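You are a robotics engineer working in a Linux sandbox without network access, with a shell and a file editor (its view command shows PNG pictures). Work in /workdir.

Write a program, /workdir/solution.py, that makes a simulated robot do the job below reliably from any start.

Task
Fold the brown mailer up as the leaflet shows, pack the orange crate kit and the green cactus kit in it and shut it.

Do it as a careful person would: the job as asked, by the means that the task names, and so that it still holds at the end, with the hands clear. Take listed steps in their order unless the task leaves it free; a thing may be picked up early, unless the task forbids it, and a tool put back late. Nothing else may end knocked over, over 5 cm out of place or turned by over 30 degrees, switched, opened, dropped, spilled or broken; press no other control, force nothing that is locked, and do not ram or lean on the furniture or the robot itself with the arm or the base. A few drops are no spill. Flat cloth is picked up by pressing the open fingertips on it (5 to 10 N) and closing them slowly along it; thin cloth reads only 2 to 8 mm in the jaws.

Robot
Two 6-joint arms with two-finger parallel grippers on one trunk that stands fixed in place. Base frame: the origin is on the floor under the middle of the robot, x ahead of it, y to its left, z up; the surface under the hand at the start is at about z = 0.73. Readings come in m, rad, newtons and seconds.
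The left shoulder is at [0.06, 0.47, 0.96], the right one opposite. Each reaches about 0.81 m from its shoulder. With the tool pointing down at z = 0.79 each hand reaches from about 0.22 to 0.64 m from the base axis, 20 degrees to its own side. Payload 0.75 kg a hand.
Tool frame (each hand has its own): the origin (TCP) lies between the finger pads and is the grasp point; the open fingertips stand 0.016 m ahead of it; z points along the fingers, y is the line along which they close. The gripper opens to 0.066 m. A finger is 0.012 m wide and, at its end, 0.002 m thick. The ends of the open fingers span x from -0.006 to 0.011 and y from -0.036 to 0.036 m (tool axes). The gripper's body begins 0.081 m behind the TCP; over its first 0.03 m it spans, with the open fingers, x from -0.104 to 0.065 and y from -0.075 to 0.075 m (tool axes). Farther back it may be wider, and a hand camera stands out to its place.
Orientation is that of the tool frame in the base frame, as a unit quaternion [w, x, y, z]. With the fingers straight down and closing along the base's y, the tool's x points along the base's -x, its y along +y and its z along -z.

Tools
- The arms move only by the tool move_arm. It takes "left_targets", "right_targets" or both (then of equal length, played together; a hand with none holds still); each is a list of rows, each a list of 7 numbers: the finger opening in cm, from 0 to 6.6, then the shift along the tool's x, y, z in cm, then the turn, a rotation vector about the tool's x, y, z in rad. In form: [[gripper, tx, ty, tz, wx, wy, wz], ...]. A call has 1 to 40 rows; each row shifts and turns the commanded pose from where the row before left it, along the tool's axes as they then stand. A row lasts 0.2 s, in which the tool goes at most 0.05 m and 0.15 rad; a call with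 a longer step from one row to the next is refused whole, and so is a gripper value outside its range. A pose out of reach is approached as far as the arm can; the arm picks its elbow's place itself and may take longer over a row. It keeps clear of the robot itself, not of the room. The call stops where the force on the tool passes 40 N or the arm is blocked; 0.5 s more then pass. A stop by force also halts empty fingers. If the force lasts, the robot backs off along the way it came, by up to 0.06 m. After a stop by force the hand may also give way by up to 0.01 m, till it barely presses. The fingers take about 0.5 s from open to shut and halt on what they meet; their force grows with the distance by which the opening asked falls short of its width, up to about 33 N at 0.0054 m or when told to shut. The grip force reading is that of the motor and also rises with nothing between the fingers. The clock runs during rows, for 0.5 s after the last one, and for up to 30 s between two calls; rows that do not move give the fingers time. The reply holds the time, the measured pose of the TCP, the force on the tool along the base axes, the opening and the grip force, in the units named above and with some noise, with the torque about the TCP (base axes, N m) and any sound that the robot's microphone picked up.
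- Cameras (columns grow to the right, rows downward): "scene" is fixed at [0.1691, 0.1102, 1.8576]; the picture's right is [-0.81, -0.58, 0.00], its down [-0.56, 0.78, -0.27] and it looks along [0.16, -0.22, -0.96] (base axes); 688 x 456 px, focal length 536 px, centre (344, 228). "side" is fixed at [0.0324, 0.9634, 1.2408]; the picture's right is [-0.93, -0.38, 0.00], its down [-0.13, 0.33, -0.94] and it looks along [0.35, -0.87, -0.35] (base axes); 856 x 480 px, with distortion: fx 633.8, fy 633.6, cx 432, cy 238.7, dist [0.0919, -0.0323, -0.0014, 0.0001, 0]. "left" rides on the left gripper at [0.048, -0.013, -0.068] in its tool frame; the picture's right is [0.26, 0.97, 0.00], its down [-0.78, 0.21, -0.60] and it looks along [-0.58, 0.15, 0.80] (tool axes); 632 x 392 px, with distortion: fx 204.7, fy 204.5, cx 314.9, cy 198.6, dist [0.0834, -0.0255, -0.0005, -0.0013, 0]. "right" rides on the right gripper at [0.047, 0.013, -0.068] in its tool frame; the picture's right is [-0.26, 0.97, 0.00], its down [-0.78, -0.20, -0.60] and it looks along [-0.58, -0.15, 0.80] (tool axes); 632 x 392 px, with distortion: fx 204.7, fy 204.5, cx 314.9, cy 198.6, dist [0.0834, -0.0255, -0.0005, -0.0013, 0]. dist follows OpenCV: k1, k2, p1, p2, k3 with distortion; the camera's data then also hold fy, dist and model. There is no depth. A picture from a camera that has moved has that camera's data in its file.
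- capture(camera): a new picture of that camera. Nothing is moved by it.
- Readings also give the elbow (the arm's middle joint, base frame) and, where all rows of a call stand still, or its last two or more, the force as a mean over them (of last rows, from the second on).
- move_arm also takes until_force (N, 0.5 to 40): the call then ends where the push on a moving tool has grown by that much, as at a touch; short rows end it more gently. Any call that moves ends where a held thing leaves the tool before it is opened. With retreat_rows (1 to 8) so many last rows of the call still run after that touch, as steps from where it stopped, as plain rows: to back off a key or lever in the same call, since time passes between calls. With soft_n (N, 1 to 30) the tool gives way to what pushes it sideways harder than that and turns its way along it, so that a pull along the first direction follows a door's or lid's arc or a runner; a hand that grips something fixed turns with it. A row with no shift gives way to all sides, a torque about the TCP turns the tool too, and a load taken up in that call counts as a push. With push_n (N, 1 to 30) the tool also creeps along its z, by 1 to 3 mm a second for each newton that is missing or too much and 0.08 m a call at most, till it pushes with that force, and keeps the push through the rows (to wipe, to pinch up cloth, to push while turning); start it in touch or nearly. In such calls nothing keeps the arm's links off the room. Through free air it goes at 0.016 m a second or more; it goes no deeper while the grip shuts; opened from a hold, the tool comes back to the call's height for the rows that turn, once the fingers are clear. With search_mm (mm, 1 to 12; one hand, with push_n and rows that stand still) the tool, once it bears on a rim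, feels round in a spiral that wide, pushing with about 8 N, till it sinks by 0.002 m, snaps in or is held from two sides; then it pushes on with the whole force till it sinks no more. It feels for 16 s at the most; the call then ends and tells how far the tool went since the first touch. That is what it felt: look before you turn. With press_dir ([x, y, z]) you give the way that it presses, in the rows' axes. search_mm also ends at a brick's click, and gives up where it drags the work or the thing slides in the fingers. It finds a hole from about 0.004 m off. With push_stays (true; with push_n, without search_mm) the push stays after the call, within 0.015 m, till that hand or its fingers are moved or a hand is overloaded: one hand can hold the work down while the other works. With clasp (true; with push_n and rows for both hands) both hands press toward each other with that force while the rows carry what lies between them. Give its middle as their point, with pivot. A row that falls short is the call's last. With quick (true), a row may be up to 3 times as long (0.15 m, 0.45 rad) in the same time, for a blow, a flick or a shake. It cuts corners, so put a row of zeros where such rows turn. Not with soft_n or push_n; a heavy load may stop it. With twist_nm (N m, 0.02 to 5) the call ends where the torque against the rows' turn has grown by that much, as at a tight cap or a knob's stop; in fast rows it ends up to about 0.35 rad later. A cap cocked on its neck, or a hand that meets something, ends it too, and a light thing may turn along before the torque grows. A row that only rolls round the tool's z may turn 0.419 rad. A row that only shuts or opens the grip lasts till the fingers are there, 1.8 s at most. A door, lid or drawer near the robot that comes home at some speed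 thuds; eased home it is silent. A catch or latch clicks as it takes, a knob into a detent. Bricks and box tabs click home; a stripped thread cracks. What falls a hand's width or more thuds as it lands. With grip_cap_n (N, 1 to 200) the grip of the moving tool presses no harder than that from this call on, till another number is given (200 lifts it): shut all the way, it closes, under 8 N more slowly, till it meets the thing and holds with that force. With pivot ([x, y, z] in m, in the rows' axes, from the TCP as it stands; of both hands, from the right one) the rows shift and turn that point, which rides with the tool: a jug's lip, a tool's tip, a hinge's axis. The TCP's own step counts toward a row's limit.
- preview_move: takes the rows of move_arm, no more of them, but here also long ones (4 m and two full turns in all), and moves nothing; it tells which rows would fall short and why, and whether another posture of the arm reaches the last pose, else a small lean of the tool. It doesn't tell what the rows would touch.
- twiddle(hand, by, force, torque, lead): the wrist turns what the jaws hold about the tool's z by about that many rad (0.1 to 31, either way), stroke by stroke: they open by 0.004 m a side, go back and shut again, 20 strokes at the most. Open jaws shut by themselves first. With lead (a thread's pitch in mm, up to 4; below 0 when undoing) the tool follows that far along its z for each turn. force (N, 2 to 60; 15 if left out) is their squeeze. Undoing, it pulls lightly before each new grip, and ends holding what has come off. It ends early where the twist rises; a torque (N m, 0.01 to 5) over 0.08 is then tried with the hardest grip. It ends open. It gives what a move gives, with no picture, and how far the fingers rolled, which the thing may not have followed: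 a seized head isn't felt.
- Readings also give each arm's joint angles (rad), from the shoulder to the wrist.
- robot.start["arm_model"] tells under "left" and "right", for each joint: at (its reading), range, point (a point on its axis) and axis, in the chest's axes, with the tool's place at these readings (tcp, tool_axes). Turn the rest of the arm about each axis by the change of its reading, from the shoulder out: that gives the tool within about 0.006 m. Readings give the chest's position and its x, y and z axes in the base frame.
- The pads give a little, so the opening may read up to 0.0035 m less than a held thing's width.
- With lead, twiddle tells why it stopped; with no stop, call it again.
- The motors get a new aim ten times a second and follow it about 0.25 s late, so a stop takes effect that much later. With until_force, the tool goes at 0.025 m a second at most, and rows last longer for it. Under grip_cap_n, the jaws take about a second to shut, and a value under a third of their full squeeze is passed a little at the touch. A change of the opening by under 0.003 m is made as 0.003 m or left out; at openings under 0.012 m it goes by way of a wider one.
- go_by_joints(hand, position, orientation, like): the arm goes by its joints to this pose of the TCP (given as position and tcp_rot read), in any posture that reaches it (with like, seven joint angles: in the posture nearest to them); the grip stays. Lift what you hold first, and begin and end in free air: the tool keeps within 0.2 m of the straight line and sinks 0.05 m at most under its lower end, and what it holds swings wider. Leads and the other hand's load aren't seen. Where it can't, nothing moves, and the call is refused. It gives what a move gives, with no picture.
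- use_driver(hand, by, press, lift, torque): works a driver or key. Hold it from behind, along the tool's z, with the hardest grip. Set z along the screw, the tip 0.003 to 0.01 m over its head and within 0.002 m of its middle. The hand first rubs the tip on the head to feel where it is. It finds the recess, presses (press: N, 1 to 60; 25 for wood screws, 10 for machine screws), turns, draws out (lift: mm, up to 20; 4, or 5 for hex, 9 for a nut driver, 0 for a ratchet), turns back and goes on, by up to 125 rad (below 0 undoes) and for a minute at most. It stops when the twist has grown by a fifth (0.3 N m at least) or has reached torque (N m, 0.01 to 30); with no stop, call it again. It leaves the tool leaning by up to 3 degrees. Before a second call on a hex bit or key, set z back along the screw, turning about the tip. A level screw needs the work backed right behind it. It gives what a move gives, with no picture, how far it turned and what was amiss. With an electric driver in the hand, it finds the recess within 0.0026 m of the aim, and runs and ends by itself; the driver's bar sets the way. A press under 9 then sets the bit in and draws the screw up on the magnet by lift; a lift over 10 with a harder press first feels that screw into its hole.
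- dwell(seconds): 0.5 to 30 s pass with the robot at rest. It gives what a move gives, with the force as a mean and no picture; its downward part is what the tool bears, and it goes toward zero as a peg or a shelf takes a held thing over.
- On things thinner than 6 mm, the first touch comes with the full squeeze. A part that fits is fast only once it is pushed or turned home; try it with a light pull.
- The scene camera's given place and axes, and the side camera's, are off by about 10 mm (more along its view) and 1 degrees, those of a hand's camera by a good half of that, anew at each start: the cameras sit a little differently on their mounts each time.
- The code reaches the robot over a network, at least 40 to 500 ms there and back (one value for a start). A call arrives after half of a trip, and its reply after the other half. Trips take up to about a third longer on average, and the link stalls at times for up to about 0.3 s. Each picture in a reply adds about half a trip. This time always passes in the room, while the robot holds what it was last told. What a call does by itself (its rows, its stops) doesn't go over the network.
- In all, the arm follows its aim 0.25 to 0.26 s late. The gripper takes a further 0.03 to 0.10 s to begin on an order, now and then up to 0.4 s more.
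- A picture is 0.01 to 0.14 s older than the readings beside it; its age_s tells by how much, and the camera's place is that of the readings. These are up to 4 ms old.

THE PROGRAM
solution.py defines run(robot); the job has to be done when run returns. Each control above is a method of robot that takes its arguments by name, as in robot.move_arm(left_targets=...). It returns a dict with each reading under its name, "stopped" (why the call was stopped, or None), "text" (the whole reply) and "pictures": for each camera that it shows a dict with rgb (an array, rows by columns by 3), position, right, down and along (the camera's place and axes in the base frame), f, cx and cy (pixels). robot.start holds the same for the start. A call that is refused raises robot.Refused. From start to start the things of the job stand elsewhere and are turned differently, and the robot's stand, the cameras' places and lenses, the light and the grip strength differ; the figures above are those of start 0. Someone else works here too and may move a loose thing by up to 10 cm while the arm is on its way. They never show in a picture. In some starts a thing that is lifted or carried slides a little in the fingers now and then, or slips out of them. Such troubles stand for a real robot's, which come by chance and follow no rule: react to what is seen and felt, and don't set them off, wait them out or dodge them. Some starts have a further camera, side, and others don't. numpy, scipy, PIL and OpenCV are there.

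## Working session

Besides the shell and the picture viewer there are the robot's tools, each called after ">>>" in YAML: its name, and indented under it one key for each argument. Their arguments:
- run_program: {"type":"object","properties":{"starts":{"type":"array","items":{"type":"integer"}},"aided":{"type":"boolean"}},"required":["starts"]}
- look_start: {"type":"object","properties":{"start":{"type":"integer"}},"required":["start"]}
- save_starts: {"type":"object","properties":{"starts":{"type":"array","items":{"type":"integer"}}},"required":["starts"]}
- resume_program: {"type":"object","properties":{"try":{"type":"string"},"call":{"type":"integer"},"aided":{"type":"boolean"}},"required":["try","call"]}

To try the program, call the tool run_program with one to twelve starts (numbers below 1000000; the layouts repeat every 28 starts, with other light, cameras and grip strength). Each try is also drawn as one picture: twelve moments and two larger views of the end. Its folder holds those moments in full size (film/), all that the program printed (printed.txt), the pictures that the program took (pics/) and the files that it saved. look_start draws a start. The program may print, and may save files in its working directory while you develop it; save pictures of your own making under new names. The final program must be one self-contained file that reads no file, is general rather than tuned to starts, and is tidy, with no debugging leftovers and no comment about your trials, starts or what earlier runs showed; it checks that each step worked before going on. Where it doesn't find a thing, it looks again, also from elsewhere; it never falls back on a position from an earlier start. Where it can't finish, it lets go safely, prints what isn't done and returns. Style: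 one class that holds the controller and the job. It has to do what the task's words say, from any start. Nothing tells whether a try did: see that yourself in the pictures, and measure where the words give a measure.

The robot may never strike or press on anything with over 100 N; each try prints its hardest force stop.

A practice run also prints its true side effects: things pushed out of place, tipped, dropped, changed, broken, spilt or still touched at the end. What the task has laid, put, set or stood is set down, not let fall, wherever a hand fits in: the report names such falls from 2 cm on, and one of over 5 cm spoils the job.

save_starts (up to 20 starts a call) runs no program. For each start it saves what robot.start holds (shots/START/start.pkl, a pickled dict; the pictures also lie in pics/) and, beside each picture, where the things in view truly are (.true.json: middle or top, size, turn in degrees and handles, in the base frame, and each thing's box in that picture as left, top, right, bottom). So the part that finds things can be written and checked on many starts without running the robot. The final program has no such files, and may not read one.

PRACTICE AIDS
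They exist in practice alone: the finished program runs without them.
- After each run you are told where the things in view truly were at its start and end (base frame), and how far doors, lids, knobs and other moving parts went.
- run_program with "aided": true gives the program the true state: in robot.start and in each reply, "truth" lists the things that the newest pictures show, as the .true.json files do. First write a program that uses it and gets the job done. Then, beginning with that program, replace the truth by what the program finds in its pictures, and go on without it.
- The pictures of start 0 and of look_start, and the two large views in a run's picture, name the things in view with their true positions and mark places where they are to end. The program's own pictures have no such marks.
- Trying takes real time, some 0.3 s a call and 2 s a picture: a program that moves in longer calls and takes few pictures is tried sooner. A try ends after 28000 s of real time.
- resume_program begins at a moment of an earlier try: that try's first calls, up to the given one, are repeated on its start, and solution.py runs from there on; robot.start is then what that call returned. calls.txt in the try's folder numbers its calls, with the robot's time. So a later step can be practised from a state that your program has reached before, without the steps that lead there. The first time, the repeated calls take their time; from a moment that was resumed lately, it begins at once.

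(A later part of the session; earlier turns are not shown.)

```bash
cd /workdir; wc -l src/*.py dev/*.py; cat src/s_sides.py
```

```text
   125 src/a_base.py
    99 src/b_mailer.py
   129 src/c_vision.py
    11 src/l_init.py
   124 src/m_motion.py
   109 src/n_seeing.py
   156 src/o_hands.py
    88 src/p_blank.py
   112 src/q_kits.py
   179 src/r_walls.py
   176 src/s_sides.py
   100 src/v_lid.py
    39 src/x_job.py
    10 dev/build.py
  1455 dev/core.py
    33 dev/data.py
    71 dev/dbg.py
    35 dev/dry.py
     8 dev/ed.py
    59 dev/exp1.py
    21 dev/exp10.py
    32 dev/exp11.py
    27 dev/exp12.py
    25 dev/exp13.py
    27 dev/exp14.py
    56 dev/exp15.py
    29 dev/exp16.py
    38 dev/exp17.py
    78 dev/exp18.py
    22 dev/exp19.py
    52 dev/exp2.py
    46 dev/exp20.py
    10 dev/exp21.py
    38 dev/exp22.py
    23 dev/exp23.py
    21 dev/exp24.py
    13 dev/exp25.py
    14 dev/exp26.py
    23 dev/exp27.py
    26 dev/exp28.py
    12 dev/exp29.py
    63 dev/exp3.py
    13 dev/exp30.py
    35 dev/exp31.py
    33 dev/exp32.py
    37 dev/exp33.py
    67 dev/exp34.py
    37 dev/exp35.py
    15 dev/exp36.py
    31 dev/exp37.py
    27 dev/exp38.py
    77 dev/exp4.py
   117 dev/exp5.py
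   151 dev/exp6.py
    58 dev/exp7.py
    44 dev/exp8.py
    48 dev/exp9.py
    71 dev/flat.py
   137 dev/geo.py
    16 dev/kin.py
   143 dev/lib.py
     7 dev/looks.py
    10 dev/mock.py
    12 dev/pics.py
    89 dev/run.py
     4 dev/show.py
    18 dev/tile.py
  5111 total
class Sides:
    def raise_side(self, hand):
        """Pries a side flap up and swings it against the ears; it springs back to where the jaws can get under it."""
        def under(outer, top, inner, along):
            x, z = ([88, 1.5] + 63 * ray(outer) + 7 * ray(outer + top)
                    + along * ray(outer + top + inner) + 3.5 * ray(outer + top + inner - 90))
            return self.spot(hand, (x, 0, max(z, 3)), 180, 45, 90)

        outer, top, inner = (own(hand, name) for name in ("outer", "top", "inner"))
        self.fly(gap=OPEN, **{hand: self.spot(hand, (190, 0, 120), 180, 80, 90)})
        self.hold_floor(OTHER[hand], 15, -14, 68, SIDES_AT, 0.02 if self.latched else 0.008)
        if self.fold[inner] + self.fold[top] + 2 * self.fold[outer] < 7:
            self.pry(hand, self.swinger(hand, "inner", 0, 90), 62, 42, 8)
            self.fold[inner] = 10
        first = under(0, 0, 10, 50)
        self.fly(gap=0, **{hand: [self.spot(hand, (250, 0, 55), 180, 55, 90), self.beside(hand, first, 30, 0, -4)]})
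        self.move(speed=0.07, **{hand: [raised(first, -4), under(6, 5, 20, 42), under(20, 8, 30, 38), under(40, 8, 30, 38),
                                        under(60, 8, 28, 38), under(80, 8, 28, 38)]})
        self.move(speed=0.12, **{hand: [under(60, 5, 20, 38), under(40, 0, 15, 38), under(30, 0, 10, 42)]})
        self.fold.update({outer: 32, top: 6, inner: 19})
        self.fly(gap=0.057, **{hand: [self.beside(hand, under(30, 0, 10, 42), 45, 0, -10),
                                      self.spot(hand, (255, -10, 90), 180, 50, 90)]})
        self.look(outer, top, inner)
        expect(self.fold[outer] >= 18, "the side flap did not come up")

    def on_strip(self, hand, outer, slope, back=0, gap=0, push=0):
        """A key frame with the inner wall between the fingers and their tips at the outer wall's top crease."""
        x, z = [88, 1.5] + 63 * ray(outer) + (back - 1) * ray(slope)
        frame = self.spot(hand, (x, -18, z), 180, slope, 90) @ pose(rotation=turn(1, min(11 - 0.3 * slope, 0)))
        return frame, gap / 1000, self.toward(hand, -push * np.insert(ray(outer), 1, 0))

    def curl_side(self, hand):
        """Clamps the inner wall and the narrow top strip as one, and bends the crease that they hang on."""
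        def at(*key, **more):
            return self.on_strip(hand, *key, **more)

        start = self.angle(hand, "outer")
        slope = max(start + 8, 42)
        self.move(speed=0.1, **{hand: [at(start, slope + 10, 85, 60), at(start, slope + 8, 40, 56),
                                       at(start, slope + 2, 0, 40), at(start, slope, 0, 14)]})
        expect(self.pinch(hand), "the jaws missed the side flap")
        self.move(spin=0.5, rest=2, **{hand: [at(start - 3, slope + 15, push=2), at(24, 76, push=3),
                                              at(14, 88, push=3), at(8, 96, push=2)]})
        self.probe("twist")
        self.move(speed=0.1, **{hand: [at(25, 86), at(42, 82)]})
        self.fold.update({own(hand, "outer"): 42, own(hand, "top"): 40, own(hand, "inner"): 0})

    def leave_strip(self, hand):
        self.move(**{hand: self.on_strip(hand, 34, 80)})
        self.grip(hand, 0.04)
        self.fold.update({own(hand, "outer"): 30, own(hand, "top"): 42, own(hand, "inner"): 12})
        self.move(speed=0.15, **{hand: self.on_strip(hand, 34, 80, 75, 50)})
        self.fly(gap=0.057, **{hand: [self.spot(hand, (225, -10, 115), 180, 60, 90), self.spot(hand, (215, 0, 70), 180, 47, 90)]})
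        self.look(*(own(hand, name) for name in ("outer", "top", "inner")))
        expect(self.angle(hand, "top") + self.angle(hand, "inner") > 35, "the side flap did not curl")

    def hold_upright(self, hand, wall, force):
        """Pinches a wall's folded ear from above, draws the wall upright by it and presses the ear on the floor."""
        ear, sign = wall + " ear", 1 if wall == "back" else -1

        def at(angle, height=0):
            point = self.on(hand, ear, (123, sign * (89 - 2.5 * sign), 1.5), {wall: angle, ear: 90})
            frame = self.spot(hand, point + [0, -0.18 * height, height], 180, 90, -90)
            return frame @ pose(rotation=turn(1, angle - 70 if wall == "back" else 98 - angle))

        self.fly(gap=0.056, **{hand: at(self.fold[wall], 45)})
        self.look(wall)
        start = self.fold[wall]
        self.move(speed=0.12, **{hand: [self.beside(hand, at(start), 3, 0, 0), (at(start), 0.012)]})
        expect(self.pinch(hand), f"the jaws missed the {ear}")
        self.move(speed=0.04, spin=0.3, rest=1,
                  **{hand: [(at(a), 0, [0, 0, -force * n / 3]) for n, a in enumerate(np.linspace(start, 94, 4))]})
        self.fold[wall] = 91

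    def leave_ear(self, hand):
        frame = self.goal[hand][0]
        self.move(**{hand: frame})
        self.grip(hand, 0.038)
        self.move(speed=0.1, **{hand: frame @ pose(mm(0, 0, -60))})

    def across_side(self, hand, pad, slope, gap, force=(0, 0)):
        """A key frame with the jaws across a side wall; the outer fingertip and the force are given as (x, z)."""
        x, z = pad + gap / 2 * ray(slope + 90)
        frame = self.spot(hand, (x, np.interp(slope, [46, 57, 85], [8, -16, -9]), z), 180, slope, 90)
        frame = frame @ pose(rotation=turn(1, np.interp(slope, [50, 80], [-5, -21])))
        return frame, gap / 1000, self.toward(hand, [force[0], 0, force[1]])

    def behind_side(self, hand, outer, slope, below, push):
        """A key frame with the outer fingertip behind the outer wall, so far below its top."""
        pad = [88, 1.5] + 63 * ray(outer) + 1.5 * ray(outer - 90) - below * ray(max(slope, outer))
        return self.across_side(hand, pad, slope, 57, push * ray(outer + 90))

    def astride_side(self, hand, height, slope, gap, down=2.0, inward=0.0):
        return self.across_side(hand, np.array([89.5, height]), slope, gap, (-inward, -down))

    def roll_over(self, hand):
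        """Comes in low: the upper fingertip tips the inner wall over the ears, the lower one stands the outer wall up."""
        entry = [self.across_side(hand, np.array(pad), 44, 57) for pad in ((220, 16), (160, 16))]
        self.fly(gap=0.057, **{hand: entry[0][0]})
        self.move(speed=0.08, **{hand: entry[1:] + [self.behind_side(hand, *key) for key in (
            (26, 44, 8, 1), (40, 44, 10, 1.5))]})
        self.probe("40")
        self.move(speed=0.08, **{hand: [self.behind_side(hand, *key) for key in (
            (55, 46, 12, 1.5), (70, 50, 13, 1.5), (82, 54, 14, 2), (91, 57, 16, 2.5))]})
        self.probe("up")
        self.fold.update({own(hand, "outer"): 90, own(hand, "top"): 81, own(hand, "inner"): 98,
                          own(hand, "back ear"): 90, own(hand, "front ear"): 90})
        for keys in (((43, 64, 50, 1.5, 1), (38, 70, 44, 2, 1), (33, 76, 36, 2, 1)),
                     ((30, 82, 27, 2, 1), (28, 87, 20), (28, 90, 15))):
            self.move(speed=0.04, **{hand: [self.astride_side(hand, *key) for key in keys]})
            self.probe("in")
            expect(self.lag(hand) < 0.018, "the side wall does not roll")

    def squeeze_side(self, hand, force):
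        """Squeezes the rolled wall and lets it go: its tabs pass over their slots and back. Returns whether they clicked."""
        frame = self.astride_side(hand, 28, 90, 10)[0]
        self.move(**{hand: (frame, 0.015, [0, 0, -3])})
        expect(0.005 < self.grip(hand, 0) < 0.021, "the side wall is not between the jaws")
        self.move(rest=1, **{hand: (frame, 0, [0, 0, -force])})
        self.probe("shut")
        self.move(**{hand: frame})
        self.grip(hand, 0.025)
        self.probe("opened")
        return "click" in self.heard

    def tamp(self, hand):
        """Presses on a rolled wall from above, harder and harder, until its tabs drop in."""
        rim = self.spot(hand, (84.5, -7, 67), 180, 86, 90) @ pose(rotation=turn(1, -21))
        self.grip(hand, 0)
        self.fly(**{hand: raised(rim, 14)})
        for force in (4, 8, 14, 20):
            self.move(speed=0.04, rest=2, **{hand: [rim, (rim, 0, [0, 0, -force])]})
            self.probe(f"tamp {force}")
            if "click" in self.heard:
                break
        self.lift(hand, by=30)

    def fold_side(self, hand):
        """Stands the outer wall up, rolls the inner wall over the ears and presses its tabs into the floor.

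        The walls must stand upright for that: until a finished side holds them, the other hand does.
        """
        holder, first, self.heard = OTHER[hand], not self.latched, ""
        self.raise_side(hand)
        self.curl_side(hand)
        if first:
            self.lift(holder, by=100)
            self.fly(gap=0.04, **{holder: [self.spot(holder, (70, -40, 140), 180, 85, 150),
                                           self.spot(holder, (90, -40, 140), 180, 90, 0)]})
            self.hold_upright(holder, "back", 13)
        self.leave_strip(hand)
        self.roll_over(hand)
        if not self.squeeze_side(hand, 3):
            if first:
                self.move(grip=6, rest=6, **{hand: (self.goal[hand][0], 0, [0, 0, -6])})
                self.leave_ear(holder)
                self.probe("left")
                self.hold_upright(holder, "front", 10)
                self.probe("drawn")
            self.squeeze_side(hand, 8)
        self.move(speed=0.1, **{hand: raised(self.goal[hand][0], 58)})
        if "click" not in self.heard:
            self.tamp(hand)
        if "click" in self.heard:
            self.latched.add(hand)
        self.fly(**{hand: self.spot(hand, (150, -25, 130), 180, 80, 80)})
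        if first:
            self.leave_ear(holder)
            self.fly(**{holder: self.spot(holder, (120, -40, 140), 180, 90, 0)})
        else:
            if hand in self.latched:
                self.drag(holder, PACKING_AT)
            self.leave_floor(holder)
        self.stand_by(*HANDS)
        self.look(*(own(hand, name) for name in ("outer", "top", "inner")), "back", "front")
        return hand in self.latched
```

```bash
cd /workdir; dev/LG 92 133 'lfe|lbe|rw|L' | tail -80
```

```text
resumed /workdir/runs/085_start133/ck_11_438.9.pkl 438.9
== 11 fold the right side wall (call 271, 440s, real cpu 0s)
277 look33 hold_floor>hold | 370,-40,-100 F=73 B=64 rfe=75 rbe=78
283 look34 hold_floor>drag | 382,-30,-100 F=73 B=64 rfe=75 rbe=78
287 look35 raise_side>pry | 381,-30,-100 F=73 B=64 rfe=75 rbe=78
298 look36 raise_side | 385,-24,-98 F=73 B=64 ro=34 rt=4 ri=17 rfe=75 rbe=79
301   twist le-8,2,2 g25.5 re-0,5,1 g2.3 | 385,-24,-98 F=73 B=64 ro=6 rt=85 ri=8 rfe=75 rbe=79
308 look37 hold_upright | 385,-24,-99 B=64 ro=38 rt=40 ri=6 rfe=75 rbe=79
318 look38 leave_strip | 384,-23,-99 F=73 B=92 ro=27 rt=42 ri=12
320   40 le-1,-0,3 g1.9 re-4,2,2 g57.0 | 384,-22,-99 B=92 ro=73 rt=56 ri=19 rfe=83 rbe=89
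321   up le-2,-0,3 g1.9 re-2,1,1 g57.8 | 379,-16,-103 B=92 ro=85 rt=56 ri=24 rfe=88 rbe=89
   STOPPED roll_over:1250 stopped in row 6 (right hand): the held thing left the tool; the commanded pose is now the
323   in le-3,0,3 g1.9 re-7,1,4 g36.9 | 379,-15,-103 B=92 ro=89 rt=44 ri=89 rfe=90 rbe=90
324   in le-3,0,3 g1.9 re-12,-1,11 g22.4 | 379,-15,-103 B=92 ro=90 rt=40 ri=113 rfe=89 rbe=90
GAVE UP the side wall is not between the jaws
```

```bash
cd /workdir; cat src/a_base.py src/b_mailer.py src/c_vision.py src/l_init.py
```

```text
import re

import cv2
import numpy as np
from scipy.spatial.transform import Rotation

inv = np.linalg.inv
norm = np.linalg.norm
rad = np.radians

HANDS = ("left", "right")
SIDE = {"left": -1, "right": 1}      # which end of the mailer a hand works at
OTHER = {"left": "right", "right": "left"}
TABLE = 0.73

# The arm: link lengths, and how its soft joints give and stick.
UPPER_ARM, FOREARM, HAND, UPPER_ARM_BEND = 0.3058, 0.3, 0.1998, 0.1974
FINGERTIP = np.array([0.003, 0.0, 0.0163])                      # from the TCP
GIVE = 1 / np.array([43.0, 265.0, 227.0, 78.0, 37.0, 10.4])     # rad per N m
STICK = np.array([5.5, 11.0, 9.0, 0.0, 4.0, 0.0]) / 1000        # rad
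OPEN = 0.066
BODY = np.array([(-112, 0, -100), (-112, 0, -166), (60, 0, -80), (0, 75, -131), (0, -75, -131)]) / 1000
PLATE = (0.195, 0.85)                                           # the robot's own plate: up to this x and z


def rot(vector):
    return cv2.Rodrigues(np.array(vector, float))[0]


def rotvec(matrix):
    return Rotation.from_matrix(matrix).as_rotvec()


def turn(axis, degrees):
    """Rotation about x, y or z (axis 0, 1 or 2)."""
    return rot(np.eye(3)[axis] * rad(degrees))


def facing(azimuth, slope, roll):
    """A tool that points toward an azimuth and down by a slope. At roll 0 its camera is underneath."""
    return turn(2, azimuth) @ turn(1, 90 + slope) @ turn(2, roll)


def pose(position=(0, 0, 0), rotation=np.eye(3)):
    result = np.eye(4)
    result[:3, :3], result[:3, 3] = rotation, position
    return result


def nudge(six):
    return pose(six[:3], rot(six[3:]))


def apply(frame, points):
    return np.asarray(points) @ frame[:3, :3].T + frame[:3, 3]


def shifted(frame, by):
    return pose(frame[:3, 3] + by, frame[:3, :3])


def between(a, b, share):
    swing = rotvec(a[:3, :3].T @ b[:3, :3])
    return pose(a[:3, 3] + share * (b - a)[:3, 3], a[:3, :3] @ rot(share * swing))


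def apart(a, b):
    """Distance and angle between two poses."""
    return norm((b - a)[:3, 3]), norm(rotvec(a[:3, :3].T @ b[:3, :3]))


def unit(vector):
    return np.asarray(vector, float) / norm(vector)


def mm(*values):
    return np.array(values, float) / 1000


def ray(degrees):
    return np.array([np.cos(rad(degrees)), np.sin(rad(degrees))])


def raised(frame, height):
    return shifted(frame, mm(0, 0, height))


def expect(condition, trouble):
    if not condition:
        raise RuntimeError(trouble)


def wrap(angle):
    return (angle + np.pi) % (2 * np.pi) - np.pi


def forward(q):
    """Pose of the fingertips' middle, from the shoulder, and its position Jacobian."""
    waist = rot([0, 0, q[0]])
    elbow = waist @ rot([0, q[1] + UPPER_ARM_BEND, 0]) @ [0, 0, UPPER_ARM]
    fore = waist @ rot([0, q[1] + q[2], 0])
    wrist = elbow + fore[:, 2] * FOREARM
    rolled = fore @ rot([0, 0, q[3]])
    tool = rolled @ rot([0, q[4], 0]) @ rot([0, 0, q[5]])
    tip = wrist + tool @ (FINGERTIP + [0, 0, HAND])
    axes = [waist[:, 2], waist[:, 1], waist[:, 1], fore[:, 2], rolled[:, 1], tool[:, 2]]
    levers = tip - np.array([np.zeros(3), np.zeros(3), elbow, wrist, wrist, wrist])
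    return pose(tip, tool), np.cross(axes, levers).T


def inverse(tip, near=None):
    """Joint angles that give this fingertip pose: the wrist bent forward, or as near to `near` as can be."""
    tool = tip[:3, :3]
    wrist = tip[:3, 3] - tool @ (FINGERTIP + [0, 0, HAND])
    cosine = (wrist @ wrist - UPPER_ARM ** 2 - FOREARM ** 2) / (2 * UPPER_ARM * FOREARM)
    bend = np.arccos(np.clip(cosine, -1, 1))
    lean = np.arctan2(norm(wrist[:2]), wrist[2]) - np.arctan2(
        FOREARM * np.sin(bend), UPPER_ARM + FOREARM * np.cos(bend))
    waist = np.arctan2(wrist[1], wrist[0])
    m = (rot([0, 0, waist]) @ rot([0, lean + bend, 0])).T @ tool
    angles = np.array([np.arctan2(m[1, 2], m[0, 2]), np.arccos(np.clip(m[2, 2], -1, 1)),
                       np.arctan2(m[2, 1], -m[2, 0])])
    flipped = wrap(angles * [1, -1, 1] + [np.pi, 0, np.pi])
    best = angles if near is None else min(angles, flipped, key=lambda a: np.abs(a - near[3:]).sum())
    return np.r_[waist, lean - UPPER_ARM_BEND, bend + UPPER_ARM_BEND, best]
# The mailer's own frame lies under the middle of its floor: x to the right, y to the lid.
# A panel: the panel it hangs on, a point and the axis of its crease, its outline in the flat blank (mm).
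def mirrored(half):
    return half + [(-x, y) for x, y in half[::-1]]


def make_panels():
    panels = {
        "floor": (None, (0, 0), (0, 0), mirrored([(88, -56.5), (88, 56.5)])),
        "front": ("floor", (0, -56.5), (-1, 0),
                  mirrored([(3, -109.5), (8, -112), (11, -120), (85, -120), (85, -56.5)])),
        "back": ("floor", (0, 56.5), (1, 0), mirrored([(85, 56.5), (85, 119.5)])),
        "lid": ("back", (0, 119.5), (1, 0), mirrored([(76.5, 119.5), (76.5, 229.5)])),
        "tuck": ("lid", (0, 229.5), (1, 0),
                 mirrored([(73, 229.5), (73, 264), (71, 274), (66, 280), (60, 284), (51, 286)])),
    }
    ear = [(85, 59.5), (134, 59.5), (138, 64), (138, 101), (113, 115), (85, 117)]
    wing = [(76.5, 122), (90, 124), (100, 130), (112, 142), (122, 154), (132, 169), (132, 203), (76.5, 222)]
    for hand, side in SIDE.items():
        for name, parent, outline in (
                ("outer", "floor", [(88, -57), (151, -57), (151, 57), (88, 57)]),
                ("top", hand + " outer", [(151, -53.5), (158, -53.5), (158, 53.5), (151, 53.5)]),
                ("inner", hand + " top", [(158, -53.5), (220, -50.5), (220, 50.5), (158, 53.5)]),
                ("front ear", "front", [(x, -y) for x, y in ear]),
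                ("back ear", "back", ear),
                ("wing", "lid", wing)):
            panels[f"{hand} {name}"] = (parent, (side * outline[0][0], 0), (0, -side),
                                        [(side * x, y) for x, y in outline])
    return panels


PANELS = make_panels()
CARD = 0.003
HINGE = np.array([56.5, 64.5])       # y and z of the lid's hinge in the finished box


def own(hand, name):
    """A panel's full name: of a pair, the one on this hand's side."""
    return name if name in PANELS else f"{hand} {name}"


def panel_frames(fold):
    """For each panel, the map from the flat blank to where the crease angles (degrees) put it."""
    frames = {}
    for name, (parent, point, axis, _) in PANELS.items():
        crease = mm(*point, 1.5)
        swing = pose(crease, rot(np.r_[axis, 0] * rad(fold.get(name, 0)))) @ pose(-crease)
        frames[name] = frames[parent] @ swing if parent else np.eye(4)
    return frames


def folded(name, point, fold):
    """Where a point of a panel (mm, in the flat blank) goes with these crease angles."""
    return apply(panel_frames(fold)[name], np.divide(point, 1000)) * 1000


def corners(name, height=CARD):
    outline = np.array(PANELS[name][3]) / 1000
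    return np.c_[outline, np.full(len(outline), height)]


# The flat blank as it looks from above, on a grid.
CELL = 0.0015
GRID = np.dstack(np.meshgrid(np.arange(-170, 171) * CELL, np.arange(-100, 214) * CELL, CARD))


def painted(outlines):
    """Share of each grid cell that these outlines (mm) cover."""
    fine = 4
    image = np.zeros((GRID.shape[0] * fine, GRID.shape[1] * fine), np.uint8)
    for outline in outlines:
        cells = (np.array(outline) / 1000 - GRID[0, 0, :2]) / CELL
        cv2.fillPoly(image, [np.round((cells * fine + (fine - 1) / 2) * 16).astype(np.int32)], 255, shift=4)
    return cv2.resize(image, GRID.shape[1::-1], interpolation=cv2.INTER_AREA).astype(np.float32) / 255


def blur(image, sigma):
    return cv2.GaussianBlur(image, (0, 0), sigma)


def make_template():
    """Pinkness and brightness of the blank: card is pinker than wood, creases and slots are dark."""
    def bar(x0, x1, y0, y1):
        return [(x0, y0), (x1, y0), (x1, y1), (x0, y1)]

    creases = [bar(-half, half, y - 2, y + 2) for half, y in ((88, -56.5), (88, 56.5), (77, 119.5), (73, 229.5))]
    slots, slits = [], []
    for s in (-1, 1):
        creases += [bar(s * x - 2, s * x + 2, y0, y1) for x, y0, y1 in (
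            (88, -57, 57), (151, -55, 55), (158, -54, 54), (85, 59, 118), (85, -118, -59), (76.5, 122, 222))]
        for t in (-1, 1):
            slots.append(bar(s * 78.7, s * 83.3, t * 18, t * 42))
            slits.append(bar(s * 86, s * 135, t * 57.3, t * 59.2))
    card = painted([panel[3] for panel in PANELS.values()] + slits)
    crease = blur(painted(creases), 1)
    return card + 0.5 * crease, -0.12 * crease - 0.5 * painted(slots + slits)


TEMPLATE = make_template()
# What the pictures have to tell: each arm's joint offsets, stand and camera mount,
# the fixed cameras' mounts, and the mailer's x, y and yaw. With their spread at the start.
PART = {"left": slice(0, 18), "right": slice(18, 36), "scene": slice(36, 42), "side": slice(42, 48),
        "mailer": slice(48, 51)}
ARM_SPREAD = [12, 6, 6, 40, 35, 40, 5, 5, 3, 4, 4, 1, 3.5, 3.5, 6, 7, 8, 5]
SPREAD = np.array(2 * ARM_SPREAD + 2 * [10, 10, 20, 15, 15, 15] + [1, 1, 1]) / 1000


def given_pose(picture):
    u, _, v = np.linalg.svd(np.array([picture["right"], picture["down"], picture["along"]]).T)
    return pose(picture["position"], u @ v)


def pixels(picture, points):
    """Where points, given in the camera's frame, show in its picture."""
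    depth = np.maximum(points[..., 2], 1e-4)
    x, y = points[..., 0] / depth, points[..., 1] / depth
    if "dist" in picture:
        k1, k2, p1, p2, k3 = picture["dist"]
        r = np.minimum(x * x + y * y, 3.6)
        scale = 1 + r * (k1 + r * (k2 + r * k3))
        x, y = x * scale + 2 * p1 * x * y + p2 * (r + 2 * x * x), y * scale + p1 * (r + 2 * y * y) + 2 * p2 * x * y
    return np.stack([picture["cx"] - 0.5 + picture["f"] * x,
                     picture["cy"] - 0.5 + picture.get("fy", picture["f"]) * y], -1)


def sample(image, at):
    return cv2.remap(image, at.astype(np.float32), None, cv2.INTER_LINEAR, borderValue=0)


def features(rgb):
    """Pinkness, log brightness, and whether a pixel has the colour of card or wood."""
    red, green, blue = cv2.split(np.log(blur(rgb.astype(np.float32), 0.7) + 4))
    pink = red - green - 0.42 * (green - blue)
    warm = blur(red - blue, 1.5)
    brown = ((warm > 0.13) & (warm < 0.8) & (np.abs(blur(pink, 1.5)) < 0.12)).astype(np.uint8)
    square = np.ones((5, 5), np.uint8)
    brown = cv2.erode(cv2.morphologyEx(brown, cv2.MORPH_CLOSE, square), square)
    return np.dstack([pink, green, brown.astype(np.float32)])


def band(image, valid, sigma):
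    """Detail of about this size, from the valid cells only."""
    fine, coarse = (blur(image * valid, s) / (blur(valid, s) + 1e-3) for s in (sigma, 3.5 * sigma))
    return fine - coarse


def search_blank(picture, seen, camera, yaws, centre, reach):
    """Best match of the flat blank on the table within reach of a place: its score, x, y and yaw."""
    step, half = 2 * CELL, 100
    span = np.arange(-half - int(reach / step), half + int(reach / step) + 1) * step
    table = np.dstack(np.meshgrid(centre[0] + span, centre[1] + span, TABLE + CARD))
    points = apply(inv(camera), table)
    top = sample(seen, pixels(picture, points))
    valid = ((top[..., 2] > 0.99) & (points[..., 2] > 0.02)).astype(np.float32)
    layers = []
    for channel, sigma, floor in ((0, 1.5, 0.003), (1, 1.0, 0.01)):
        detail = band(top[..., channel], valid, sigma) * valid
        layers.append(detail / np.sqrt(blur(detail ** 2, 8) / (blur(valid, 8) + 1e-3) + floor ** 2))
    models = [band(t, np.ones_like(t), s) for t, s in zip(TEMPLATE, (3, 2))]
    models[1] = np.clip(models[1], -0.04, 0.04)
    local = np.dstack(np.meshgrid(*2 * [np.arange(-half, half + 1) * step]))
    best = (-np.inf,)
    for yaw in yaws:
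        cells = ((local @ rot([0, 0, yaw])[:2, :2] - GRID[0, 0, :2]) / CELL).astype(np.float32)
        score = 0
        for layer, model in zip(layers, models):
            turned = sample(model, cells)
            score = score + cv2.matchTemplate(layer, turned / norm(turned), cv2.TM_CCORR)
        _, peak, _, (column, row) = cv2.minMaxLoc(score)
        best = max(best, (peak, centre[0] + span[column + half], centre[1] + span[row + half], yaw))
    return best


def fit_blank(picture, seen, start, spread, usable, scales):
    """Aligns the template with a picture, from the blank's pose `start` in the camera's frame.

    Returns the small move (in the blank's frame) that fits best, how well the picture tells it,
    and how alike the two then are.
    """
    prior, move = inv(spread), np.zeros(6)
    for sigma in scales:
        blank = start @ nudge(move)
        points = apply(blank, GRID)
        top = sample(seen, pixels(picture, points))
        valid = ((top[..., 2] > 0.99) & (points[..., 2] > 0.02) & usable).astype(np.float32)
        eye = inv(blank)[:3, 3]
        rays = GRID - eye
        distance = norm(rays, axis=-1)
        coarseness = distance / picture["f"] * np.sqrt(distance / max(eye[2], 0.01)) / CELL
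        weight = valid * blur(valid, sigma) ** 2 / (1 + (coarseness / sigma) ** 2)
        information, pull, likeness = np.zeros((6, 6)), np.zeros(6), 0
        for channel, least_gain, least_slope in ((0, 0.012, 0.016), (1, 0.5, 0.0016)):
            found, model = band(top[..., channel], valid, sigma), band(TEMPLATE[channel], valid, sigma)
            dy, dx = np.gradient(model, CELL)
            edge = (weight > 0.02) & (np.hypot(dx, dy) > least_slope / sigma / CELL)
            if edge.sum() < 50:
                continue
            w, found, model, ray = weight[edge], found[edge], model[edge], rays[edge]
            gain = max(w @ (found * model) / (w @ model ** 2), least_gain)
            likeness += w @ (found * model) / np.sqrt((w @ model ** 2) * (w @ found ** 2)) / 2
            slope = gain * np.c_[dx[edge], dy[edge], -(dx[edge] * ray[:, 0] + dy[edge] * ray[:, 1]) / ray[:, 2]]
            jacobian = np.c_[slope, np.cross(GRID[edge], slope)]
            miss = found - gain * model
            noise = 2.25 * (w @ miss ** 2) / w.sum()
            w = w / (noise + miss ** 2) / (8 * sigma ** 2)
            information += jacobian.T @ (jacobian * w[:, None])
            pull -= jacobian.T @ (w * miss)
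        move += np.linalg.solve(information + prior, pull - prior @ move)
    return move, information, likeness


TIP_CORNERS = np.array([[x, y * OPEN / 2, 0] for y in (-1, 1) for x in (-0.0048, 0.0048)])


def find_tip_corners(picture, bright, tips):
    """Pixels of the open fingertips' corners; `tips` is their expected pose in the camera's frame."""
    found, zoom, half = [], 4, 45
    for corner in TIP_CORNERS:
        at = pixels(picture, apply(tips, corner * [0, 1, 1] + mm((0, 0, 0), (1, 0, 0), (0, 0, 1))))
        span = np.arange(-half * zoom, half * zoom) / zoom
        window = np.dstack(np.meshgrid(at[0, 0] + span, at[0, 1] + span)).astype(np.float32)
        patch = sample(bright, window)
        dark = (patch < np.mean(np.percentile(patch, [8, 75]))).astype(np.uint8)
        _, labels, sizes, _ = cv2.connectedComponentsWithStats(dark)
        finger = window[labels == 1 + np.argmax(sizes[1:, cv2.CC_STAT_AREA])]
        across, along = ((finger - at[0]) @ inv(at[1:] - at[0])).T
        found.append(finger[np.argmax(along + 0.6 * np.sign(corner[0]) * across)])
    return np.array(found)
class Init:
    def __init__(self, robot):
        self.robot = robot
        self.heard = ""
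        self.state = np.zeros(len(SPREAD))
        self.spread = np.diag(SPREAD ** 2)
        self.fold = dict.fromkeys(PANELS, 0.0)      # each panel's angle on its crease
        self.latched = set()                        # the sides whose tabs have clicked home
        self.on_rim = set()                         # the hand that steadies the box by a side wall
        self.kits = {}                              # where the kits were last seen
        self.setup_arms()
```

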